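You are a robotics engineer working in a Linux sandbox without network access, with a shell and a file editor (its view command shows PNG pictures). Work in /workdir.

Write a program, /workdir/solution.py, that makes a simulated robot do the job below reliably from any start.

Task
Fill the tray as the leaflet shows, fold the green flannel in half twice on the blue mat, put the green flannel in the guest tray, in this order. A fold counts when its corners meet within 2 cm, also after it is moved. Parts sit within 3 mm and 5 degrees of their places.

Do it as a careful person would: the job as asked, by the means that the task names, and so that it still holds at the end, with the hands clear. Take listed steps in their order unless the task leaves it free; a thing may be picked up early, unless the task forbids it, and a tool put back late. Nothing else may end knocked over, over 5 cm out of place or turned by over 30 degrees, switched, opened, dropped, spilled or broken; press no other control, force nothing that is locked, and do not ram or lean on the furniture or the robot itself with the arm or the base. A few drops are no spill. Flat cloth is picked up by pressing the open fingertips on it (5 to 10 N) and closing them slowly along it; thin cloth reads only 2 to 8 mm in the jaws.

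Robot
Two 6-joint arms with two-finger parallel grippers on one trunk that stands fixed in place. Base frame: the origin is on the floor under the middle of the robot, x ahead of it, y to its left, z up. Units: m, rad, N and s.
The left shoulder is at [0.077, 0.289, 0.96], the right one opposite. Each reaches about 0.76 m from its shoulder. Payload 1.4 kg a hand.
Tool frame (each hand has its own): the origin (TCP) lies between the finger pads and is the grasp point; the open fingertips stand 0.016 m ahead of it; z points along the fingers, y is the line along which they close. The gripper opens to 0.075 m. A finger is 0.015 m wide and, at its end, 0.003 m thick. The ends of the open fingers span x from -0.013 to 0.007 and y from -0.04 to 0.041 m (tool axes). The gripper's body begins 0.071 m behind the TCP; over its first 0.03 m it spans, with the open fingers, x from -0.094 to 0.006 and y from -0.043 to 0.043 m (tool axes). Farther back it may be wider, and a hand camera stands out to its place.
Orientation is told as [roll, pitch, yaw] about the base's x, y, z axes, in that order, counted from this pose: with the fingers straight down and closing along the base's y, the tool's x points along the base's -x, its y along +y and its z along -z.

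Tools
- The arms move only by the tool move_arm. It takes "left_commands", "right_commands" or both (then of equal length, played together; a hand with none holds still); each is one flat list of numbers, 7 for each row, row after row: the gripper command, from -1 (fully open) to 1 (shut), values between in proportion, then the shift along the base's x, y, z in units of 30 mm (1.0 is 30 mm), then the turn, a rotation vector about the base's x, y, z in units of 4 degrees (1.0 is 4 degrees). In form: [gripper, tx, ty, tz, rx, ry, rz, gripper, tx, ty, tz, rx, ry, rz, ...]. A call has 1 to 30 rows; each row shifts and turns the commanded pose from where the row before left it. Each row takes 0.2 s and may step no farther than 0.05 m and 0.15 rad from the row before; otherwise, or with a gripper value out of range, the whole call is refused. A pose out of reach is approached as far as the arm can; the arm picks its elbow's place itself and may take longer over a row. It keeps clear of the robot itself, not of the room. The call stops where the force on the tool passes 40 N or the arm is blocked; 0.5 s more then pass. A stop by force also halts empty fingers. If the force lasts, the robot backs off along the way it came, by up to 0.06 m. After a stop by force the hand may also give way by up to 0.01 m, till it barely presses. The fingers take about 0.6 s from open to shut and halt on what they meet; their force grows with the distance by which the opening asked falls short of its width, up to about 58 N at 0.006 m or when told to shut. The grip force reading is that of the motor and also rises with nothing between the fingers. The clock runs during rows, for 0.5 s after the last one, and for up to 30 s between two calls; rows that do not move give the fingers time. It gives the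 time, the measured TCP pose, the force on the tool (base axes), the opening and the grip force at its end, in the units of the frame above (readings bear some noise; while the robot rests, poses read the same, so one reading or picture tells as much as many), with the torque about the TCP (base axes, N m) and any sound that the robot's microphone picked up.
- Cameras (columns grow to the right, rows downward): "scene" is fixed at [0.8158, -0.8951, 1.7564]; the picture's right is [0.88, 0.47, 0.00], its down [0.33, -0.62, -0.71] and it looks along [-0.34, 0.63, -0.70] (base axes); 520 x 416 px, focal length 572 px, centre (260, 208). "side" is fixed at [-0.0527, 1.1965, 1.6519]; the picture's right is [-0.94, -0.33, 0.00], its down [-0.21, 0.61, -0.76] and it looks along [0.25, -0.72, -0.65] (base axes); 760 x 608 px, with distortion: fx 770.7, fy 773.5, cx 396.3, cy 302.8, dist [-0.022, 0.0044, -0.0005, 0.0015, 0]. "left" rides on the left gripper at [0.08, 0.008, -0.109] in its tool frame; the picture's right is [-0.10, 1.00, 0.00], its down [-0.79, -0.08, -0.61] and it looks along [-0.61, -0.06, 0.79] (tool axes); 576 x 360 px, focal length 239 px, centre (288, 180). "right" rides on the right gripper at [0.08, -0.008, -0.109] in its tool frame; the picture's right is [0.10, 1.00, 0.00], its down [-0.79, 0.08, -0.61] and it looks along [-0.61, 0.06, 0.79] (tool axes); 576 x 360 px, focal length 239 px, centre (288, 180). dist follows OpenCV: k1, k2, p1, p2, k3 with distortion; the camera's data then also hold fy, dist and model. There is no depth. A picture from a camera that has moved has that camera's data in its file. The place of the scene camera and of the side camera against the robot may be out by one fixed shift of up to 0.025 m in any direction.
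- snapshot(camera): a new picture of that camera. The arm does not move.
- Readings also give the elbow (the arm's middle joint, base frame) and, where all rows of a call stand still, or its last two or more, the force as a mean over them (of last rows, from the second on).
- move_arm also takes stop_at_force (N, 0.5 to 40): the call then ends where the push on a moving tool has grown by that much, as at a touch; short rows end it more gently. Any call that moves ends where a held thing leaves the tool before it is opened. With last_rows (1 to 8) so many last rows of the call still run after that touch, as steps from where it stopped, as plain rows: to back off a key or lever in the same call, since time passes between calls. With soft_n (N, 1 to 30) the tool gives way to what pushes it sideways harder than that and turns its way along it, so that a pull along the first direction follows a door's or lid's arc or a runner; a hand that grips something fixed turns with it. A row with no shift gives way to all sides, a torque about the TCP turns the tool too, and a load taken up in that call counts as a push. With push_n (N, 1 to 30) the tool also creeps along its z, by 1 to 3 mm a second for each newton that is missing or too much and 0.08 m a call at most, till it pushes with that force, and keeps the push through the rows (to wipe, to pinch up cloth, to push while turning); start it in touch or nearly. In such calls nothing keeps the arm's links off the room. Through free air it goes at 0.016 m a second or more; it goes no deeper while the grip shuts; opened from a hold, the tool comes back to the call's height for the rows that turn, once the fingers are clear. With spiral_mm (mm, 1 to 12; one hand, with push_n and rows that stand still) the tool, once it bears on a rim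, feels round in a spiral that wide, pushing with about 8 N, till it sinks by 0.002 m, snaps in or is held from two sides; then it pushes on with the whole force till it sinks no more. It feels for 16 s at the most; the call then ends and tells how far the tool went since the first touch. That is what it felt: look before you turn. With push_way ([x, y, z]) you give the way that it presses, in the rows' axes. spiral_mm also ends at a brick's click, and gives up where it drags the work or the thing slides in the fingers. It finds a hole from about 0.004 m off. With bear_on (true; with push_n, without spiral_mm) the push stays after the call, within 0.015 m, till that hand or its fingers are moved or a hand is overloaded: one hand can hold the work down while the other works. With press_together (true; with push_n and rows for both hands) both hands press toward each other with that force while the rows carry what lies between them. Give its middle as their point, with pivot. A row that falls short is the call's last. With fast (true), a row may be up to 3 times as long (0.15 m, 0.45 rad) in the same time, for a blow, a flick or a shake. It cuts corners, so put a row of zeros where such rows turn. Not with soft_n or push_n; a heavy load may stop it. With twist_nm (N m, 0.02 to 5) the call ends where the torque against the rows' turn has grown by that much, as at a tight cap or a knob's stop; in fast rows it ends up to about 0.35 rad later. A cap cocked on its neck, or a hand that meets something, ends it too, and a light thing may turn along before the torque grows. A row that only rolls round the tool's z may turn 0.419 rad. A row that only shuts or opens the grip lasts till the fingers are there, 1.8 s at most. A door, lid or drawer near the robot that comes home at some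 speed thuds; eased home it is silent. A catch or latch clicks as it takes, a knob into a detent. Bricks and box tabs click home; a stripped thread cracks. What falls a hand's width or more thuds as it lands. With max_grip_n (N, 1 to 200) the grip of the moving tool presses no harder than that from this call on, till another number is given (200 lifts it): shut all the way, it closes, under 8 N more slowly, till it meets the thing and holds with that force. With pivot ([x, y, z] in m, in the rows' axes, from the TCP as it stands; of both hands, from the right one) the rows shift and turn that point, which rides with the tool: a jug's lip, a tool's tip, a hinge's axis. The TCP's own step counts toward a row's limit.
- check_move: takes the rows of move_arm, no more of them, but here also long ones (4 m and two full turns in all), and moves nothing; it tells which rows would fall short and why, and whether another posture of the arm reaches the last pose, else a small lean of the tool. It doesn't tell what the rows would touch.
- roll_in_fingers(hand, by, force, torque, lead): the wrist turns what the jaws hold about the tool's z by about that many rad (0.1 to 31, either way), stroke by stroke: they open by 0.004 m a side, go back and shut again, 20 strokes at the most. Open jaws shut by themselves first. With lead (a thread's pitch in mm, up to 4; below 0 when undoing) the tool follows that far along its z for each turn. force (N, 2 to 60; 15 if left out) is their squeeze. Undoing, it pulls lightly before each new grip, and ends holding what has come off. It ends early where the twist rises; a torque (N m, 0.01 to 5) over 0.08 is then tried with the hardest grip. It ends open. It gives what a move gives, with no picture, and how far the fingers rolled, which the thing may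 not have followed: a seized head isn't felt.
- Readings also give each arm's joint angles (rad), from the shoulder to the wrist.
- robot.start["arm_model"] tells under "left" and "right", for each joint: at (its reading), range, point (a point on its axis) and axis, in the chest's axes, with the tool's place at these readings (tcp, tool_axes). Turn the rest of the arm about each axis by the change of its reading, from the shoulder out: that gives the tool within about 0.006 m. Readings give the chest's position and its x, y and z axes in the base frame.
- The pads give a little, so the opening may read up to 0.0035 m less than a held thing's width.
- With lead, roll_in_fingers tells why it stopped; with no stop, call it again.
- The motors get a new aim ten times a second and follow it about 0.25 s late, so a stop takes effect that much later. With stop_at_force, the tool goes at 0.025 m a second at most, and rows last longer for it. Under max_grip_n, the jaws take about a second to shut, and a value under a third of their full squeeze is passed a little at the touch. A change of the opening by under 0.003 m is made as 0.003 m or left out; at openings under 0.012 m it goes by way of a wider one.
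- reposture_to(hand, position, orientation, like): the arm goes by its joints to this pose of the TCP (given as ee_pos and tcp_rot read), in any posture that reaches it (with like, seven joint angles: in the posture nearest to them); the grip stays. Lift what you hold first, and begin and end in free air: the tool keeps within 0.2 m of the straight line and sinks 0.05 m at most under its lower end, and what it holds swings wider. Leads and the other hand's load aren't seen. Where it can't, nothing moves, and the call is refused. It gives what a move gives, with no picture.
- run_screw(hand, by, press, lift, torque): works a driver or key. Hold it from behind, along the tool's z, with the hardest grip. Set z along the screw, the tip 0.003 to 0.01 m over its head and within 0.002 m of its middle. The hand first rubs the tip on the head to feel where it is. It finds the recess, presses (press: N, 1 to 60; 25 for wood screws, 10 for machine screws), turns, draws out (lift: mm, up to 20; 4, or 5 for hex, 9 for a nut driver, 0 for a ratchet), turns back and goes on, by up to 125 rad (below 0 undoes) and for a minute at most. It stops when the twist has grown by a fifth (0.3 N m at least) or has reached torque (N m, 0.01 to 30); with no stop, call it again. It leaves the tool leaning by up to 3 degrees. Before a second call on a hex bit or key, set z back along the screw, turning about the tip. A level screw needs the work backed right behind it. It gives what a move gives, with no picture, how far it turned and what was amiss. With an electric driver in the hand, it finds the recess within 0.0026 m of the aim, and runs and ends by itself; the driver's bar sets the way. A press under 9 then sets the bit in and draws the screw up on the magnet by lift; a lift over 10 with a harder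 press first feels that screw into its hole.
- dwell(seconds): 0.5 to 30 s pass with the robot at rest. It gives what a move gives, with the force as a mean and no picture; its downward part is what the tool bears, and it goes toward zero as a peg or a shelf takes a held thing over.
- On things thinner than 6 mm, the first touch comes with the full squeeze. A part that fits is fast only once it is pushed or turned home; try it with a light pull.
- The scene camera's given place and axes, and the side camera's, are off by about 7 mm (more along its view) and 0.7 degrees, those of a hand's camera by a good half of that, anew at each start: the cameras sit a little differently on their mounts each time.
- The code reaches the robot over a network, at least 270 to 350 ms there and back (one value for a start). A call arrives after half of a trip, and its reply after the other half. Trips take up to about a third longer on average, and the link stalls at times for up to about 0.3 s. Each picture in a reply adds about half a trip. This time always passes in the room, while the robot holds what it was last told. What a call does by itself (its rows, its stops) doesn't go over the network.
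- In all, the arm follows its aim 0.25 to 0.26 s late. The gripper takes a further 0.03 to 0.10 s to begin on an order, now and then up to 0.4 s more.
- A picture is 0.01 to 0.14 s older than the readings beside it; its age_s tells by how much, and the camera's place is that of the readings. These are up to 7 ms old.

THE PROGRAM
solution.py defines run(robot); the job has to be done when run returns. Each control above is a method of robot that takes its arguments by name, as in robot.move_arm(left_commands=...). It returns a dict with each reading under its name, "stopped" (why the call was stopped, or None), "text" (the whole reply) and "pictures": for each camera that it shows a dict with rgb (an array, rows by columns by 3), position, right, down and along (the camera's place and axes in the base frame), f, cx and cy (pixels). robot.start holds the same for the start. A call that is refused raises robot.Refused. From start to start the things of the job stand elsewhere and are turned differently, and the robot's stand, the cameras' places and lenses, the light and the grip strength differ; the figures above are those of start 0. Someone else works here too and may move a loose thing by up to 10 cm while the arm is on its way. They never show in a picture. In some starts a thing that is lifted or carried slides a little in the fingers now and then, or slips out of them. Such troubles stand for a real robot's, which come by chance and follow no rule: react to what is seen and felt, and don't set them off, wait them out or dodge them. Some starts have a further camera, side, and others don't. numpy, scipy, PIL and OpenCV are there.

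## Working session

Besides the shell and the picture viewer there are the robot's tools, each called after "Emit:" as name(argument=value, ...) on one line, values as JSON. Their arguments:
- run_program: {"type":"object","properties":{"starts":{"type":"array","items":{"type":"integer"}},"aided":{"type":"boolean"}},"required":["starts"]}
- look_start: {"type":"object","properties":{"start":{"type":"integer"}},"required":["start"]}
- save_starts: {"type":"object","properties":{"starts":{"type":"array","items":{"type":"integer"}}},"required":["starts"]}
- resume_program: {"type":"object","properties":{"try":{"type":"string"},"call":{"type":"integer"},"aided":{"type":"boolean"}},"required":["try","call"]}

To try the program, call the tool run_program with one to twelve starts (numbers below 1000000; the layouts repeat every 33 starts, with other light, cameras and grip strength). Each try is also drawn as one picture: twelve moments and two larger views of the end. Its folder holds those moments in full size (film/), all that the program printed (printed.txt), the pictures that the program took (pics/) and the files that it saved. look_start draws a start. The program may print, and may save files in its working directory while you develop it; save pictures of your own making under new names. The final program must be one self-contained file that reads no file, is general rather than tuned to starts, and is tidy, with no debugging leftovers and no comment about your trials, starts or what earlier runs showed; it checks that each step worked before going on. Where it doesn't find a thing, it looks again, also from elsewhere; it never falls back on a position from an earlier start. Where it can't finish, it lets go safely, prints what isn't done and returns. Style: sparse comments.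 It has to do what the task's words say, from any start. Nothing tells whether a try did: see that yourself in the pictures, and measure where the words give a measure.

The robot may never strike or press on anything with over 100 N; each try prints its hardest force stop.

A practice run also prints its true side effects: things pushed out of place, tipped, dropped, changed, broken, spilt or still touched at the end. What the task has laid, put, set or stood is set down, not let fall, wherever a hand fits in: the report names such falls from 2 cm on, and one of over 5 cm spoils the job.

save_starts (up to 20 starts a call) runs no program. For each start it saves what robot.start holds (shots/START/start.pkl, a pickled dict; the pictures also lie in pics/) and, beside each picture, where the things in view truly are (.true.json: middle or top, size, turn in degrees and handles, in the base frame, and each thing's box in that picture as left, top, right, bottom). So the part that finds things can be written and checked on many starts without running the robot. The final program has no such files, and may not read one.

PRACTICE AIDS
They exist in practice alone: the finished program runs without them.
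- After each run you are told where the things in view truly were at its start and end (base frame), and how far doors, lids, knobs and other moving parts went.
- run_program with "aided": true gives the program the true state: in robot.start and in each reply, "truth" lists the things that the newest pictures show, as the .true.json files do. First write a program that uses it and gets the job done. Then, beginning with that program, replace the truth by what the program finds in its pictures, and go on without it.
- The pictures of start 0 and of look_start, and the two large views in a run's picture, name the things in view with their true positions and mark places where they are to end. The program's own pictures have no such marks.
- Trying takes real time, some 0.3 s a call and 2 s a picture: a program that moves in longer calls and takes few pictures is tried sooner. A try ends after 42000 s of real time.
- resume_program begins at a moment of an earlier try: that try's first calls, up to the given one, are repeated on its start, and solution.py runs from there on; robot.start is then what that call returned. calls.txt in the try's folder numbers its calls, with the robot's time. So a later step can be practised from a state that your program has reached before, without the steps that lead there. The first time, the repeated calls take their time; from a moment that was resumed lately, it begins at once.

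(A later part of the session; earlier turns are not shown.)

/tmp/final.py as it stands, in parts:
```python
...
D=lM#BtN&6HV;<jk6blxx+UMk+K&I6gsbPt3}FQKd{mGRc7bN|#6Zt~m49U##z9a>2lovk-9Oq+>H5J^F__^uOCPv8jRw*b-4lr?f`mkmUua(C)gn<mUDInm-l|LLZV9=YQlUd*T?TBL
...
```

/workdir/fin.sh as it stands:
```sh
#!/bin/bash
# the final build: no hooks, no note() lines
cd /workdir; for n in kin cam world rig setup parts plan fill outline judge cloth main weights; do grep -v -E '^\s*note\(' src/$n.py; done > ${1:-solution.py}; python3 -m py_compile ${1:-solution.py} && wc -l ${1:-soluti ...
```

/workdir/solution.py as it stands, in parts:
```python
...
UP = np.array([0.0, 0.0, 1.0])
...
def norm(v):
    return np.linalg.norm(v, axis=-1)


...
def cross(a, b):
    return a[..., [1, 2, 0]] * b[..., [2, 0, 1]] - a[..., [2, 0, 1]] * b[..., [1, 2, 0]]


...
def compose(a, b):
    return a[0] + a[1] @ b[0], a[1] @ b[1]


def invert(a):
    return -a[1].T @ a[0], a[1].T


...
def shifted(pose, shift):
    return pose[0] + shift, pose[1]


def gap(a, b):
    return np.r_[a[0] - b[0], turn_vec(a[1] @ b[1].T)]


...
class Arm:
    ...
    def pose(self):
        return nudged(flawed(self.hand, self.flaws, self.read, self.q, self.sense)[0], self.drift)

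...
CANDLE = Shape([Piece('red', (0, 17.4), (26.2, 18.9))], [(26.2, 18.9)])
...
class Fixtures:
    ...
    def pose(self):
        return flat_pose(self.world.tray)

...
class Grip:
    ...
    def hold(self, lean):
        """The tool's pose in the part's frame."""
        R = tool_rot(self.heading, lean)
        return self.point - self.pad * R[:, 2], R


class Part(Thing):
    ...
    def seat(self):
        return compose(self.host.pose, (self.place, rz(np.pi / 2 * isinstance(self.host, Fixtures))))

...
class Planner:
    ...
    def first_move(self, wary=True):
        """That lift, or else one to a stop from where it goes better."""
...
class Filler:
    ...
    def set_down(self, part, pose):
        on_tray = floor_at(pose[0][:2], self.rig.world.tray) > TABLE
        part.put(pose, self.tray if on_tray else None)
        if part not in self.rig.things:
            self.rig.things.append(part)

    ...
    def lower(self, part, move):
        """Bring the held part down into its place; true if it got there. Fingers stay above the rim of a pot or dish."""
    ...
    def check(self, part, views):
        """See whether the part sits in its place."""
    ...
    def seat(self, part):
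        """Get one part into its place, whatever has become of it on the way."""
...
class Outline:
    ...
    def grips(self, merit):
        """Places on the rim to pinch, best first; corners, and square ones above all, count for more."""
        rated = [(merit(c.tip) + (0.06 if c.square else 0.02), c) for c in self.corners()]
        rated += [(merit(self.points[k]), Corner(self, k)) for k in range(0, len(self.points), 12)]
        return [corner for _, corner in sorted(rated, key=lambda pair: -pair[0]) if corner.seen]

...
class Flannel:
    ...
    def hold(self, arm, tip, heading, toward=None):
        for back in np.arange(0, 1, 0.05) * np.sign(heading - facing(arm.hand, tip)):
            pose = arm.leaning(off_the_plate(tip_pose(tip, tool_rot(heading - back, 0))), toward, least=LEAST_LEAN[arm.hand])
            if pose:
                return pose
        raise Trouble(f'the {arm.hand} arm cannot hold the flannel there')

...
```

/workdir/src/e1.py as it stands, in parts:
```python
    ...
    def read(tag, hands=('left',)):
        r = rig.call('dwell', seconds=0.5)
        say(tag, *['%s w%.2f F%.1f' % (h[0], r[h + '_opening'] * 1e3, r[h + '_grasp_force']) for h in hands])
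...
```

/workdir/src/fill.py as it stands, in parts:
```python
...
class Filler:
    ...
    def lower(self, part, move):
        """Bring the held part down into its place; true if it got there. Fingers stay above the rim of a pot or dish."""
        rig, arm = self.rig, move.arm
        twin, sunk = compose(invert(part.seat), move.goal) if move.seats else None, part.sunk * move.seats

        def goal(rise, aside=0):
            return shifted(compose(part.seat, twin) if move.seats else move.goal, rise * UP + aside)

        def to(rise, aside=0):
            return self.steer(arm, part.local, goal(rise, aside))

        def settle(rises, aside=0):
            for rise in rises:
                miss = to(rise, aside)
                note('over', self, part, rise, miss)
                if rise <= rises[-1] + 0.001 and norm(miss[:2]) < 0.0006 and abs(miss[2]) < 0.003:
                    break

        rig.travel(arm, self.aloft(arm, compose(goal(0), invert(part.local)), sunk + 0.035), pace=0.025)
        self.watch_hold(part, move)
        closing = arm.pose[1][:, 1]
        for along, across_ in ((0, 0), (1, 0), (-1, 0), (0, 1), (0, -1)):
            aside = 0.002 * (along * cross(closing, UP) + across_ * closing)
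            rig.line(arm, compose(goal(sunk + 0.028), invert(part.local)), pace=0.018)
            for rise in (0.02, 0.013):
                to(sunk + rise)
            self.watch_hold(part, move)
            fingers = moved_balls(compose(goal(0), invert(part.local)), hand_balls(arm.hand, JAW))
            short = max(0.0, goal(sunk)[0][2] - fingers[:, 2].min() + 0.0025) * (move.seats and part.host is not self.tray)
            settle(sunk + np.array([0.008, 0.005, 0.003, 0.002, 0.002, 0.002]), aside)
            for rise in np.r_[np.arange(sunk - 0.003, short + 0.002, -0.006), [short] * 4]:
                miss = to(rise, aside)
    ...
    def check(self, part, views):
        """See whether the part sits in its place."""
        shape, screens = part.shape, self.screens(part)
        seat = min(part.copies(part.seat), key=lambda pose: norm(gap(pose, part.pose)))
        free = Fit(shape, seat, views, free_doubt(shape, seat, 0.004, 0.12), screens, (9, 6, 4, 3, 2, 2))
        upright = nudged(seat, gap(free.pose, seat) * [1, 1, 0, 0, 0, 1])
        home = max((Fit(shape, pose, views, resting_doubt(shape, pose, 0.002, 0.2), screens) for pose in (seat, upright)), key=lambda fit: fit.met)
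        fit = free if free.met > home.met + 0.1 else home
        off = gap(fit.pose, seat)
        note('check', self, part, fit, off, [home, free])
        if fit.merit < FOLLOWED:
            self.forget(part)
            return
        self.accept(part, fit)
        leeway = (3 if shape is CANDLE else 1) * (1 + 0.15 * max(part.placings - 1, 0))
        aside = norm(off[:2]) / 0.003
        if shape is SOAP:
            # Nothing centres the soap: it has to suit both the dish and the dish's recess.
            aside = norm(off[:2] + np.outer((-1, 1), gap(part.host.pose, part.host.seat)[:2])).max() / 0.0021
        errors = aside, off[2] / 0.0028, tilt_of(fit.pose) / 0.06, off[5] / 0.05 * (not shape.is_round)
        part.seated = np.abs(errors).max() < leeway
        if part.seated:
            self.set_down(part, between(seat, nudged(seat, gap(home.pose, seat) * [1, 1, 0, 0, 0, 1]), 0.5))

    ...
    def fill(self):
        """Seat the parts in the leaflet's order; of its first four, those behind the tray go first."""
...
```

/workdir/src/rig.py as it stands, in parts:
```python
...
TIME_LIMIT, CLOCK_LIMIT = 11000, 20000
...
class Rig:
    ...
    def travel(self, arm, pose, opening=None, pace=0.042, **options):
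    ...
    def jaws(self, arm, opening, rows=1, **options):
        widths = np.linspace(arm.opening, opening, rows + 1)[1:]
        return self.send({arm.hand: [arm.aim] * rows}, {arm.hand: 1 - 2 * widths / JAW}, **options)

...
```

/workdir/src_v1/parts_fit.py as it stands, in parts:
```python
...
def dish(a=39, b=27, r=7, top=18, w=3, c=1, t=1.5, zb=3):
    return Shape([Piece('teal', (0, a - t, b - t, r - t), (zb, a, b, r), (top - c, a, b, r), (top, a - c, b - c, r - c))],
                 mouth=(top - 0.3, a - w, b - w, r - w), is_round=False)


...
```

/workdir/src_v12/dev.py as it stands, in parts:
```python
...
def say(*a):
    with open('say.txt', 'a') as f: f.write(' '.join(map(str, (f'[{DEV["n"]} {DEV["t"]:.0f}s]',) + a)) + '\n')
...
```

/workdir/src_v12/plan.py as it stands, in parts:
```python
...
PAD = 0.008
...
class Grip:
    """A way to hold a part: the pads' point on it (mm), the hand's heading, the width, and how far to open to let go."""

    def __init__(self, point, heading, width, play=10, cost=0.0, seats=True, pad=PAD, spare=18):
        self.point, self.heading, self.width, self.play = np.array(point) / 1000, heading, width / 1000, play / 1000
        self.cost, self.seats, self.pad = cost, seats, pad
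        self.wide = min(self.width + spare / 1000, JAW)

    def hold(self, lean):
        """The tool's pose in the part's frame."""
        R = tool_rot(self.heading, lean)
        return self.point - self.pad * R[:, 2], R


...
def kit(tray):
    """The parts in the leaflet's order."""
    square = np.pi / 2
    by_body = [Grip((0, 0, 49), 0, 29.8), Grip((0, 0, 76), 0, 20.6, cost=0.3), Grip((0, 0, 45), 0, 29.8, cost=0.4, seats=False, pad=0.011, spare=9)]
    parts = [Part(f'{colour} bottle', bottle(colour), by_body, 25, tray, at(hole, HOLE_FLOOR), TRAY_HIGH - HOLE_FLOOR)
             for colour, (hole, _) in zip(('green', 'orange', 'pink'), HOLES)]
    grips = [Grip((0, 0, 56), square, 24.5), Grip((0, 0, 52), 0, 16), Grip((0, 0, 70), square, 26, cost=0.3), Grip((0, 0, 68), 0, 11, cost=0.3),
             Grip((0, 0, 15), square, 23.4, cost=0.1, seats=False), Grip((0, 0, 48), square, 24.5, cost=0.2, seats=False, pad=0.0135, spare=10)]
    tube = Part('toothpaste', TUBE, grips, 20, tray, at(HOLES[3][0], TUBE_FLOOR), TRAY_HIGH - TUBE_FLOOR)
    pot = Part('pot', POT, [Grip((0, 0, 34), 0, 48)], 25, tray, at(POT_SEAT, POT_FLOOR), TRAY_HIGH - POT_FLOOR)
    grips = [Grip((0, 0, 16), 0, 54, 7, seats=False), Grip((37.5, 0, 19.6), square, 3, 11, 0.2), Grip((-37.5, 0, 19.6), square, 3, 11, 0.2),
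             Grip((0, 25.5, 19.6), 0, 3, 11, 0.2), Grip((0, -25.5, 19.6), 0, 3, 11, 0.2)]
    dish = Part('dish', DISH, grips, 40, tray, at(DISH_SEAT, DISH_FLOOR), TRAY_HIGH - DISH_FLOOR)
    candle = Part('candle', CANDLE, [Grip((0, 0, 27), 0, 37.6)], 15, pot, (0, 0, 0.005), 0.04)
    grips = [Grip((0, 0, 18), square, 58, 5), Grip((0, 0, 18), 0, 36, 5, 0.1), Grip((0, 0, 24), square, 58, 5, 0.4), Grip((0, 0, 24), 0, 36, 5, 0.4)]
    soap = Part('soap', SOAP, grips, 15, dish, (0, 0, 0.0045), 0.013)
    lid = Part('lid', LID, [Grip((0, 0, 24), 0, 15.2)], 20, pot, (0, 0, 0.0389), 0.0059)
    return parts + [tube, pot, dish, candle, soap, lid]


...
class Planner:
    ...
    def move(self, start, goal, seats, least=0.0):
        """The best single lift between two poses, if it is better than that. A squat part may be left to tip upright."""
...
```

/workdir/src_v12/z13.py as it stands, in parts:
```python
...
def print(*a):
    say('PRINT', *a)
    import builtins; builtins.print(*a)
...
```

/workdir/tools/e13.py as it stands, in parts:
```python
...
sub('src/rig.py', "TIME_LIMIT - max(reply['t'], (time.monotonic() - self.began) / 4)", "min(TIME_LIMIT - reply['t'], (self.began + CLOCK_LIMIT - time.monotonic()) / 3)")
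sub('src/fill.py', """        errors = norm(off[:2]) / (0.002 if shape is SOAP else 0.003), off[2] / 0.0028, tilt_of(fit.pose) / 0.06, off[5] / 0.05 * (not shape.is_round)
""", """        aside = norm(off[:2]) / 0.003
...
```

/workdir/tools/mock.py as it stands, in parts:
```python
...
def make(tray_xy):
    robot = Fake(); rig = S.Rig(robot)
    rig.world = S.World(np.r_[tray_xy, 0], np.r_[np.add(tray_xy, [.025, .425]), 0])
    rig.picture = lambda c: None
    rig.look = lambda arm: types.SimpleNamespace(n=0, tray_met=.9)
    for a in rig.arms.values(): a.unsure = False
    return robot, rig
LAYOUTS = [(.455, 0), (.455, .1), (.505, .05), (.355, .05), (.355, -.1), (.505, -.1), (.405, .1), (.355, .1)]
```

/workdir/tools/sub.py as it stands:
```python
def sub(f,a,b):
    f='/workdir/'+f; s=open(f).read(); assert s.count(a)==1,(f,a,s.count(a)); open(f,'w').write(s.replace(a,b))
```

```bash
cd /workdir; cat > tools/w6.py <<'E'
import glob, re, numpy as np
R = []
for d in sorted(glob.glob('/workdir/runs/0[345][0-9]_start*')):
    try: L = open(d + '/say.txt').read().split('\n')
    except OSError: continue
    plan = go = None
    for l in L:
        m = re.search(r'plan soap (\w+) grip(\d) lean(\S+) .* seat', l)
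        if m: plan, go = (m.group(1), int(m.group(2)), float(m.group(3))), None
        m = re.search(r'letting go soap \(([^)]*)\)', l)
        if m and plan: go = [float(x) for x in re.split('[,|]', m.group(1))]
        m = re.search(r'check soap .* at\S+ \(([^)]*)\)', l)
        if m and go: R.append((d.split('/')[-1][:3], *plan, go, [float(x) for x in re.split('[,|]', m.group(1))])); plan = go = None
for hand in ('left', 'right'):
    for g in range(4):
        S = [r for r in R if r[1] == hand and r[2] == g and r[0] > '040']
        if not S: continue
        G, C, lean = np.array([r[4] for r in S]), np.array([r[5] for r in S]), np.array([r[3] for r in S]); D = C[:, :2] - G[:, :2]
        print(hand, g, len(S), 'end', C[:, :2].mean(0).round(2), C[:, :2].std(0).round(2), 'drift', D.mean(0).round(2), D.std(0).round(2), 'corr x: lean %.2f z %.2f pitch %.2f; y: roll %.2f' % (np.corrcoef(D[:, 0], lean)[0, 1], np.corrcoef(D[:, 0], G[:, 2])[0, 1], np.corrcoef(D[:, 0], G[:, 4])[0, 1], np.corrcoef(D[:, 1], G[:, 3])[0, 1]))
        print('   ', [(l, round(x, 1)) for l, x in sorted(zip(lean.tolist(), C[:, 0].tolist()))])
E
python tools/w6.py; sed -n 96,189p src/plan.py
```

```text
left 0 16 end [-1.01  0.71] [1.16 0.98] drift [-0.96  0.65] [1.14 0.96] corr x: lean -0.27 z -0.08 pitch 0.31; y: roll 0.22
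    [(0.3, -3.0), (0.3, -2.9), (0.3, -1.3), (0.3, -0.9), (0.3, -0.5), (0.3, -0.4), (0.3, 0.2), (0.3, 0.3), (0.3, 0.6), (0.4, -2.3), (0.5, -1.1), (0.5, 0.7), (0.6, -1.6), (0.6, -0.2), (0.8, -2.4), (0.8, -1.3)]
left 2 11 end [0.91 0.04] [1.07 0.89] drift [0.68 0.29] [0.79 0.84] corr x: lean 0.05 z -0.11 pitch -0.48; y: roll 0.60
    [(0.3, -0.6), (0.3, -0.1), (0.3, 0.2), (0.3, 0.3), (0.3, 0.6), (0.3, 1.1), (0.3, 1.2), (0.3, 1.2), (0.3, 2.2), (0.3, 3.4), (0.5, 0.5)]
right 0 22 end [-0.55  0.65] [1.4  1.03] drift [-0.56  0.66] [1.35 0.94] corr x: lean 0.27 z 0.34 pitch -0.01; y: roll 0.12
    [(0.3, -2.6), (0.3, -1.1), (0.3, -1.1), (0.4, -2.2), (0.4, -1.7), (0.4, 1.6), (0.5, -1.8), (0.5, -1.4), (0.5, -1.1), (0.5, -1.1), (0.5, -0.3), (0.5, 0.1), (0.5, 0.4), (0.6, -1.0), (0.6, -0.6), (0.6, -0.6), (0.6, 0.9), (0.6, 1.9), (0.7, -3.4), (0.8, 0.0), (0.8, 1.0), (0.8, 2.0)]
right 2 8 end [1.26 0.  ] [0.77 1.15] drift [ 1.21 -0.12] [0.68 1.  ] corr x: lean -0.19 z -0.34 pitch -0.41; y: roll 0.02
    [(0.4, 1.1), (0.4, 1.4), (0.5, -0.0), (0.5, 1.5), (0.5, 2.0), (0.5, 2.5), (0.7, 0.3), (0.7, 1.3)]
    def ease(self, arm, tool, opening, taking):
        """From 0 to 1: how freely the hand can come straight down to this pose."""
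        rig, part = self.rig, self.part
        if slack(ik(arm.hand, tool)) < -0.15:
            return 0.0
        qs = [arm.joints_for(shifted(tool, z * UP)) for z in (0, 0.007, 0.03, 0.06)]
        loose = min(min(map(slack, qs[:3])) - 0.04, slack(qs[3]) - 0.01) / 0.1
        if loose <= 0 or rig.clearance(arm, qs[:1], opening, TABLE, (part, part.host), False) < self.margin:
            return 0.0
        if taking and rig.clearance(arm, qs[:1], opening, TABLE, (part,), False) < 0:
            return 0.0
        room = (rig.clearance(arm, qs[1:], opening, TABLE, (part, part.host), False) - self.margin) / 0.009
        sight = carry(tool, np.linspace([0.08, 0, -0.109], [0, 0, PAD], 12))
        hidden = taking and any(thing.distance(sight).min() < 0.002 for thing in rig.things if thing not in (part, part.host))
        return max(0.0, min(loose, room, 1.0)) * (0.6 if hidden else 1.0)

    def choices(self, way, pose):
        """The pose's copies with the most that each could be worth, the best first."""
        key = way, pose[0].tobytes(), pose[1].tobytes()
            arm, grip, lean = way
            hold, choices = grip.hold(lean), [(0.0, None)]
            for copy_ in self.part.copies(pose):
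                p, R = compose(copy_, hold)
                twist, slant = abs(wrap(bearing(R[:, 1]) - np.pi / 2 - facing(arm.hand, p))), np.arctan2(-R[2, 0], -R[2, 2])
                if twist < 2.2 and abs(R[2, 1]) < 0.45 and -1.2 < slant < 1.4:
                    choices.append(((1 - 0.1 * twist - abs(R[2, 1])) * (1 - grip.cost - 0.3 * abs(slant - 0.3)), copy_))
            self.known[key] = sorted(choices, key=lambda choice: -choice[0])

    def best_copy(self, way, pose, taking):
        key = way, pose[0].tobytes(), pose[1].tobytes(), taking
            arm, grip, lean = way
            best = 0.0, None
            for most, copy_ in self.choices(way, pose):
                if most > best[0]:
                    ease = self.ease(arm, compose(copy_, grip.hold(lean)), grip.wide if taking else grip.width + grip.play, taking)
                    best = max(best, (most * ease, copy_), key=lambda pair: pair[0])
            self.known[key] = best

    def move(self, start, goal, seats, least=0.0):
        """The best single lift between two poses, if it is better than that. A squat part may be left to tip upright."""
        best = None
        may_tip = has_fallen(start) and not has_fallen(goal) and self.part.shape.height < 0.05
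        for way in sorted(self.ways, key=lambda way: -self.choices(way, start)[0][0]):
            arm, grip, lean = way
            for spared in np.sign(lean) * np.array([0.0, 0.2, 0.4] if may_tip else [0.0]):
                eased = arm, grip, lean - spared
                if seats and not grip.seats or self.choices(way, start)[0][0] <= least or self.choices(eased, goal)[0][0] <= least:
                    continue
                ease, first = self.best_copy(way, start, True)
                other, last = self.best_copy(eased, goal, False) if ease > least else (0.0, None)
                if min(ease, other) * (1 - abs(spared)) > least:
                    least = min(ease, other) * (1 - abs(spared))
                    best = Move(*way, first, last, least, seats)
                    best.goal = tipped(self.part.shape, last, spared * compose(last, best.hold)[1][:, 1])
        return best

    def stops(self, attitude):
        """Poses in the tray's bay, for a fallen part also beside the tray, where it can be set down to be taken anew."""
        shape, tray = self.part.shape, self.rig.world.tray
        yaws = np.arange(12) * np.pi / 6 if attitude[2, 2] < 1 else np.arange(1 if shape.is_round else 8) * np.pi / 8
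        for offset, yaw in itertools.product(IN_BAY + BESIDE_TRAY * has_fallen(self.part.pose), yaws):
            xy = carry(flat_pose(tray), at(offset, 0))[:2]
            stop = resting(shape, at(xy, floor_at(xy, tray)), rz(yaw) @ attitude)
            outline = carry(stop, shape.points[::3])
            if all(thing.distance(outline).min() > 0.02 for thing in self.rig.things if thing is not self.part):
                yield stop

    def to_stop(self, start, least=0.0):
        best = None
        for stop in self.stops(np.eye(3)):
            best = self.move(start, stop, False, best.merit + 0.02 if best else least) or best
        return best

    def onward(self, start, least=0.0):
        """The lift to the seat; for a fallen part, the one that stands it up."""
        return self.to_stop(start, least) if has_fallen(start) else self.move(start, self.part.seat, True, least)

    def first_move(self, wary=True):
        """That lift, or else one to a stop from where it goes better."""
        start = self.part.pose
        best = self.onward(start)
        if best and (best.merit > (0.15 if has_fallen(start) else 0.35) or not wary):
            return best
        least = 1.6 * best.merit if best else 0.0
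        for stop in self.stops(start[1] if has_fallen(start) else np.eye(3)):
            there = self.move(start, stop, False, least)
            onward = there and self.onward(stop, least)
            if onward:
                best, least = there, min(there.merit, onward.merit) + 0.02
        return best
```

```bash
cd /workdir/tools; python - <<'E'
from sub import sub
sub('src/plan.py', '''    """A way to hold a part: the pads' point on it (mm), the hand's heading, the width, and how far to open to let go."""

    def __init__(self, point, heading, width, play=10, cost=0.0, seats=True, pad=PAD, spare=18):''',
'''    """A way to hold a part: the pads' point on it (mm), the hand's heading, the width, how far to open to let go, and how it slips then."""

    def __init__(self, point, heading, width, play=10, cost=0.0, seats=True, pad=PAD, spare=18, slip=(0, 0)):''')
sub('src/plan.py', "self.cost, self.seats, self.pad = cost, seats, pad\n", "self.cost, self.seats, self.pad, self.slip = cost, seats, pad, np.array(slip) / 1000\n")
sub('src/plan.py', "grips = [Grip((0, 0, 18), square, 58, 5), Grip((0, 0, 18), 0, 36, 5, 0.1), Grip((0, 0, 24), square, 58, 5, 0.4), Grip((0, 0, 24), 0, 36, 5, 0.4)]",
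"grips = [Grip((0, 0, 18), square, 58, 5, slip=(-0.7, 0.6)), Grip((0, 0, 18), 0, 36, 5, 0.1),\n             Grip((0, 0, 24), square, 58, 5, 0.4, slip=(0.9, 0)), Grip((0, 0, 24), 0, 36, 5, 0.4)]")
sub('src/fill.py', """        for along, across_ in ((0, 0), (1, 0), (-1, 0), (0, 1), (0, -1)):
            aside = 0.002 * (along * cross(closing, UP) + across_ * closing)
""", """        for probe in 0.002 * np.array([(0, 0), (1, 0), (-1, 0), (0, 1), (0, -1)]):
            aside = (probe - move.grip.slip) @ [cross(closing, UP), closing]
""")
sub('src/fill.py', """        leeway = (3 if shape is CANDLE else 1) * (1 + 0.15 * max(part.placings - 1, 0))
        aside = norm(off[:2]) / 0.003
""", """        aside, patience = norm(off[:2]) / 0.003, 1
""")
sub('src/fill.py', """            aside = norm(off[:2] + np.outer((-1, 1), gap(part.host.pose, part.host.seat)[:2])).max() / 0.0021
""", """            aside, patience = norm(off[:2] + np.outer((-1, 1), gap(part.host.pose, part.host.seat)[:2])).max() / 0.0021, 3
        leeway = (3 if shape is CANDLE else 1) * (1 + 0.15 * max(part.placings - patience, 0))
""")
E
cd ..; ./fin.sh; python tools/unused.py solution.py; diff final_v12.py solution.py; grep -l "\.check(\|\.lower(" tools/*.py; sed -n 1,60p tools/mock.py; awk 'length>150' solution.py | wc -l
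```

```text
3295 solution.py
def run 2918
local best_of score 1363
default never overridden watching off_axis 1030
longest line 159
725c725,726
< TIME_LIMIT = 9000
---
> # When to give up, by the robot's clock and by the computer's.
> TIME_LIMIT, CLOCK_LIMIT = 11000, 20000
832c833
<         self.stopped, self.time_left = reply['stopped'], TIME_LIMIT - max(reply['t'], (time.monotonic() - self.began) / 4)
---
>         self.stopped, self.time_left = reply['stopped'], min(TIME_LIMIT - reply['t'], (self.began + CLOCK_LIMIT - time.monotonic()) / 3)
1426c1427
<     """A way to hold a part: the pads' point on it (mm), the hand's heading, the width, and how far to open to let go."""
---
>     """A way to hold a part: the pads' point on it (mm), the hand's heading, the width, how far to open to let go, and how it slips then."""
1428c1429
<     def __init__(self, point, heading, width, play=10, cost=0.0, seats=True, pad=PAD, spare=18):
---
>     def __init__(self, point, heading, width, play=10, cost=0.0, seats=True, pad=PAD, spare=18, slip=(0, 0)):
1430c1431
<         self.cost, self.seats, self.pad = cost, seats, pad
---
>         self.cost, self.seats, self.pad, self.slip = cost, seats, pad, np.array(slip) / 1000
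1477c1478,1479
<     grips = [Grip((0, 0, 18), square, 58, 5), Grip((0, 0, 18), 0, 36, 5, 0.1), Grip((0, 0, 24), square, 58, 5, 0.4), Grip((0, 0, 24), 0, 36, 5, 0.4)]
---
>     grips = [Grip((0, 0, 18), square, 58, 5, slip=(-0.7, 0.6)), Grip((0, 0, 18), 0, 36, 5, 0.1),
>              Grip((0, 0, 24), square, 58, 5, 0.4, slip=(0.9, 0)), Grip((0, 0, 24), 0, 36, 5, 0.4)]
1845,1846c1847,1848
<         for along, across_ in ((0, 0), (1, 0), (-1, 0), (0, 1), (0, -1)):
<             aside = 0.002 * (along * cross(closing, UP) + across_ * closing)
---
>         for probe in 0.002 * np.array([(0, 0), (1, 0), (-1, 0), (0, 1), (0, -1)]):
>             aside = (probe - move.grip.slip) @ [cross(closing, UP), closing]
1893,1894c1895,1900
<         leeway = (3 if shape is CANDLE else 1) * (1 + 0.15 * max(part.placings - 1, 0))
<         errors = norm(off[:2]) / (0.002 if shape is SOAP else 0.003), off[2] / 0.0028, tilt_of(fit.pose) / 0.06, off[5] / 0.05 * (not shape.is_round)
---
>         aside, patience = norm(off[:2]) / 0.003, 1
>         if shape is SOAP:
>             # Nothing centres the soap: it has to suit both the dish and the dish's recess.
>             aside, patience = norm(off[:2] + np.outer((-1, 1), gap(part.host.pose, part.host.seat)[:2])).max() / 0.0021, 3
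>         leeway = (3 if shape is CANDLE else 1) * (1 + 0.15 * max(part.placings - patience, 0))
>         errors = aside, off[2] / 0.0028, tilt_of(fit.pose) / 0.06, off[5] / 0.05 * (not shape.is_round)
1945c1951
<             middle, count = carry(part.pose, part.shape.middle), 3 if part.shape is TUBE else 2
---
>             middle = carry(part.pose, part.shape.middle)
1947c1953
<                 self.check(part, self.examine(middle, arm, count))
---
>                 self.check(part, self.examine(middle, arm, 2 if part.shape.is_round else 3))
1950c1956
<                 if self.refit(part, self.examine(middle, None, count)) is False:
---
>                 if self.refit(part, self.examine(middle, None, 3 if part.shape is TUBE else 2)) is False:
2497c2503
<             self.pick(grips, self.folds > 0, TWO_LAYERS if attempt else THREE_LAYERS)
---
>             self.pick(grips, self.folds > 0, TWO_LAYERS if attempt % 2 else THREE_LAYERS)
2512c2518
<                 if right.opening < 0.0074:
---
>                 if right.opening < THREE_LAYERS:
2605,2606c2611,2612
<         if max(arm.opening for arm in poses) > 0.007:
<             raise Trouble('a corner is doubled')
---
>         if max(arm.opening for arm in poses) > THREE_LAYERS:
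>             raise Trouble('a corner is bunched')
2808,2810c2814,2817
<         # A wave in the bottom layer shortens a side and draws that corner out of sight, under the next one.
<         bottom, second = draws.mean(0)[:2]
<         plain, full = norm(second - bottom) > 0.003 and bottom[2] < floor + 0.0053, sides_of(quad).min() > SHEET / 2 - 0.006
---
>         # Where a wave has drawn a lower corner out of sight, the stack is too thin there, or a side too short.
>         (bottom, second, third, _), short = draws.mean(0), SHEET / 2 - sides_of(quad).min()
>         stacked = norm(second - bottom) > 0.003 and norm(third - bottom) > 0.0105 and bottom[2] < floor + 0.0053
>         plain, full = stacked and (short < 0.0025 or floor == TABLE), short < 0.006
tools/e13.py
"""kinematic stand-in for the robot, to catch errors and reach problems offline"""
import sys, os, pickle, types, numpy as np
os.makedirs('/tmp/mock', exist_ok=True); os.chdir('/tmp/mock')
if os.path.exists('say.txt'): os.remove('say.txt')
S = types.ModuleType('sol'); sys.modules['sol'] = S
exec(compile(open('/workdir/solution.py').read(), '/workdir/solution.py', 'exec'), S.__dict__)
from scipy.spatial.transform import Rotation as Rot
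class Fake:
    class Refused(Exception): pass
    def __init__(s):
        s.pose = {h: S.PARKED[h] for h in S.SIDE}; s.open = {h: .075 for h in S.SIDE}; s.t = 0; s.trace = []
        s.start = pickle.load(open('/workdir/shots/0/start.pkl', 'rb')); s.start.update(s.reply())
    def reply(s):
        r = dict(t=s.t, stopped=None, text='')
        for h, (p, R) in s.pose.items():
            q = S.ik(h, (p, R)); assert q is not None, 'out of reach'
            r.update({h + '_joint angles': np.insert(q, 2, 0), h + '_ee_pos': p, h + '_tcp_rot': Rot.from_matrix(R @ S.DOWN).as_euler('xyz'),
                      h + '_opening': s.open[h], h + '_contact_force': [0, 0, 0]})
        return r
    def move_arm(s, left_commands=None, right_commands=None, **kw):
        n = len(left_commands or right_commands) // 7
        for k in range(n):
            for h, c in (('left', left_commands), ('right', right_commands)):
                if c:
                    row = np.array(c[7 * k:7 * k + 7]); assert abs(row[0]) <= 1, row
                    s.pose[h] = S.nudged(s.pose[h], row[1:] * np.repeat([.03, np.radians(4)], 3)); s.open[h] = max(.075 * (1 - row[0]) / 2, .004)
            s.trace.append((dict(s.pose), dict(s.open)))
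        s.t += .2 * n + .9
        return s.reply()
    def reposture_to(s, hand, position, orientation): return s.reply()
    def dwell(s, seconds): s.t += seconds; return s.reply()
def make(tray_xy):
    robot = Fake(); rig = S.Rig(robot)
    rig.world = S.World(np.r_[tray_xy, 0], np.r_[np.add(tray_xy, [.025, .425]), 0])
    rig.picture = lambda c: None
    rig.look = lambda arm: types.SimpleNamespace(n=0, tray_met=.9)
    for a in rig.arms.values(): a.unsure = False
    return robot, rig
LAYOUTS = [(.455, 0), (.455, .1), (.505, .05), (.355, .05), (.355, -.1), (.505, -.1), (.405, .1), (.355, .1)]
2
```

```bash
cd /workdir; sed -i 's/11000, 20000/11000, 20400/' src/rig.py; ./fin.sh; cat > tools/m6.py <<'E'
from mock import *
robot, rig = make(LAYOUTS[0]); f = S.Filler(rig)
OFF = [np.zeros(3)]
class Fit:
    def __init__(s, shape, guess, *a): s.pose = S.shifted(guess, OFF[0]); s.met = s.merit = .8; s.seen = 2; s.spread = np.eye(6) * 1e-6
S.Fit = Fit
for p in f.parts[:7]: f.set_down(p, p.seat); f.seat(p); print(p.name, p.seated, '%.0f' % robot.t)
soap = f.parts[7]; f.set_down(soap, soap.seat); dish = soap.host; f.set_down(dish, S.shifted(dish.seat, [.0007, 0, 0]))
for x in (0, .001, .0015, .003):
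    f.set_down(soap, soap.seat); OFF[0] = np.array([x, 0, 0]); f.check(soap, []); print(x, soap.seated)
OFF[0] = np.zeros(3); move = S.Planner(rig, soap).first_move(); print(move.arm.hand, soap.grips.index(move.grip), move.grip.slip)
arm = move.arm; rig.travel(arm, S.shifted(S.compose(move.start, move.hold), .06 * S.UP), .06); rig.jaws(arm, 0)
soap.base, soap.local = arm, S.invert(move.hold); print(f.lower(soap, move), S.gap(soap.pose, soap.seat).round(4))
E
cd tools; timeout 100 python m6.py 2>&1 | tail -16; cd ..; cp solution.py final_v13_test.py; rm -rf src_v13; cp -r src src_v13
```

```text
3295 solution.py
green bottle True 13
orange bottle True 27
pink bottle True 40
toothpaste True 68
pot True 81
dish True 109
candle True 122
0 True
0.001 True
0.0015 False
0.003 False
left 2 [0.0009 0.    ]
True [-2.0000e-04  0.0000e+00  1.3000e-03  3.0000e-04 -1.0000e-04  3.1416e+00]
```

```bash
cd /workdir/tools; python - <<'E'
from sub import sub
sub('src/fill.py', """        closing = arm.pose[1][:, 1]
        for probe in 0.002 * np.array([(0, 0), (1, 0), (-1, 0), (0, 1), (0, -1)]):
            aside = (probe - move.grip.slip) @ [cross(closing, UP), closing]
""", """        for aside in 0.002 * np.array([(0, 0), (1, 0), (-1, 0), (0, 1), (0, -1)]) @ ways:
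""")
sub('src/fill.py', """part.sunk * move.seats

        def goal(rise, aside=0):
            return shifted(compose(part.seat, twin) if move.seats else move.goal, rise * UP + aside)
""", """part.sunk * move.seats
        closing = move.goal[1] @ move.hold[1][:, 1]
        ways = np.array([cross(closing, UP), closing])

        def goal(rise, aside=0):
            return shifted(compose(part.seat, twin) if move.seats else move.goal, rise * UP + aside - move.grip.slip @ ways)
""")
E
cd ..; ./fin.sh; cd tools; timeout 100 python m6.py 2>&1 | tail -3; cd ..; python tools/unused.py solution.py; sed -n '/    def lower/,/    def release/p' solution.py; cp solution.py final_v13_test.py; rm -rf src_v13; cp -r src src_v13
```

```text
3295 solution.py
0.003 False
left 2 [0.0009 0.    ]
True [-1.0000e-03  0.0000e+00  1.3000e-03  3.0000e-04 -1.0000e-04  3.1416e+00]
def run 2918
local best_of score 1363
default never overridden watching off_axis 1030
longest line 159
    def lower(self, part, move):
        """Bring the held part down into its place; true if it got there. Fingers stay above the rim of a pot or dish."""
        rig, arm = self.rig, move.arm
        twin, sunk = compose(invert(part.seat), move.goal) if move.seats else None, part.sunk * move.seats
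        closing = move.goal[1] @ move.hold[1][:, 1]
        ways = np.array([cross(closing, UP), closing])

        def goal(rise, aside=0):
            return shifted(compose(part.seat, twin) if move.seats else move.goal, rise * UP + aside - move.grip.slip @ ways)

        def to(rise, aside=0):
            return self.steer(arm, part.local, goal(rise, aside))

        def settle(rises, aside=0):
            for rise in rises:
                miss = to(rise, aside)
                if rise <= rises[-1] + 0.001 and norm(miss[:2]) < 0.0006 and abs(miss[2]) < 0.003:
                    break

        rig.travel(arm, self.aloft(arm, compose(goal(0), invert(part.local)), sunk + 0.035), pace=0.025)
        self.watch_hold(part, move)
        for aside in 0.002 * np.array([(0, 0), (1, 0), (-1, 0), (0, 1), (0, -1)]) @ ways:
            rig.line(arm, compose(goal(sunk + 0.028), invert(part.local)), pace=0.018)
            for rise in (0.02, 0.013):
                to(sunk + rise)
            self.watch_hold(part, move)
            fingers = moved_balls(compose(goal(0), invert(part.local)), hand_balls(arm.hand, JAW))
            short = max(0.0, goal(sunk)[0][2] - fingers[:, 2].min() + 0.0025) * (move.seats and part.host is not self.tray)
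            settle(sunk + np.array([0.008, 0.005, 0.003, 0.002, 0.002, 0.002]), aside)
            for rise in np.r_[np.arange(sunk - 0.003, short + 0.002, -0.006), [short] * 4]:
                miss = to(rise, aside)
                lag = (arm.pose[0] - arm.aimed()[0])[2]
                if lag > 0.017 or rise == short and miss[2] > -0.0007:
                    break
            if short and lag < 0.017:
                settle([short] * 6)
            if rise - miss[2] < max(short + 0.003, sunk - 0.005) or not move.seats:
                return True
            rig.line(arm, shifted(arm.pose, (sunk + 0.015) * UP), pace=0.018)
        return False

    def release(self, part, move):
```

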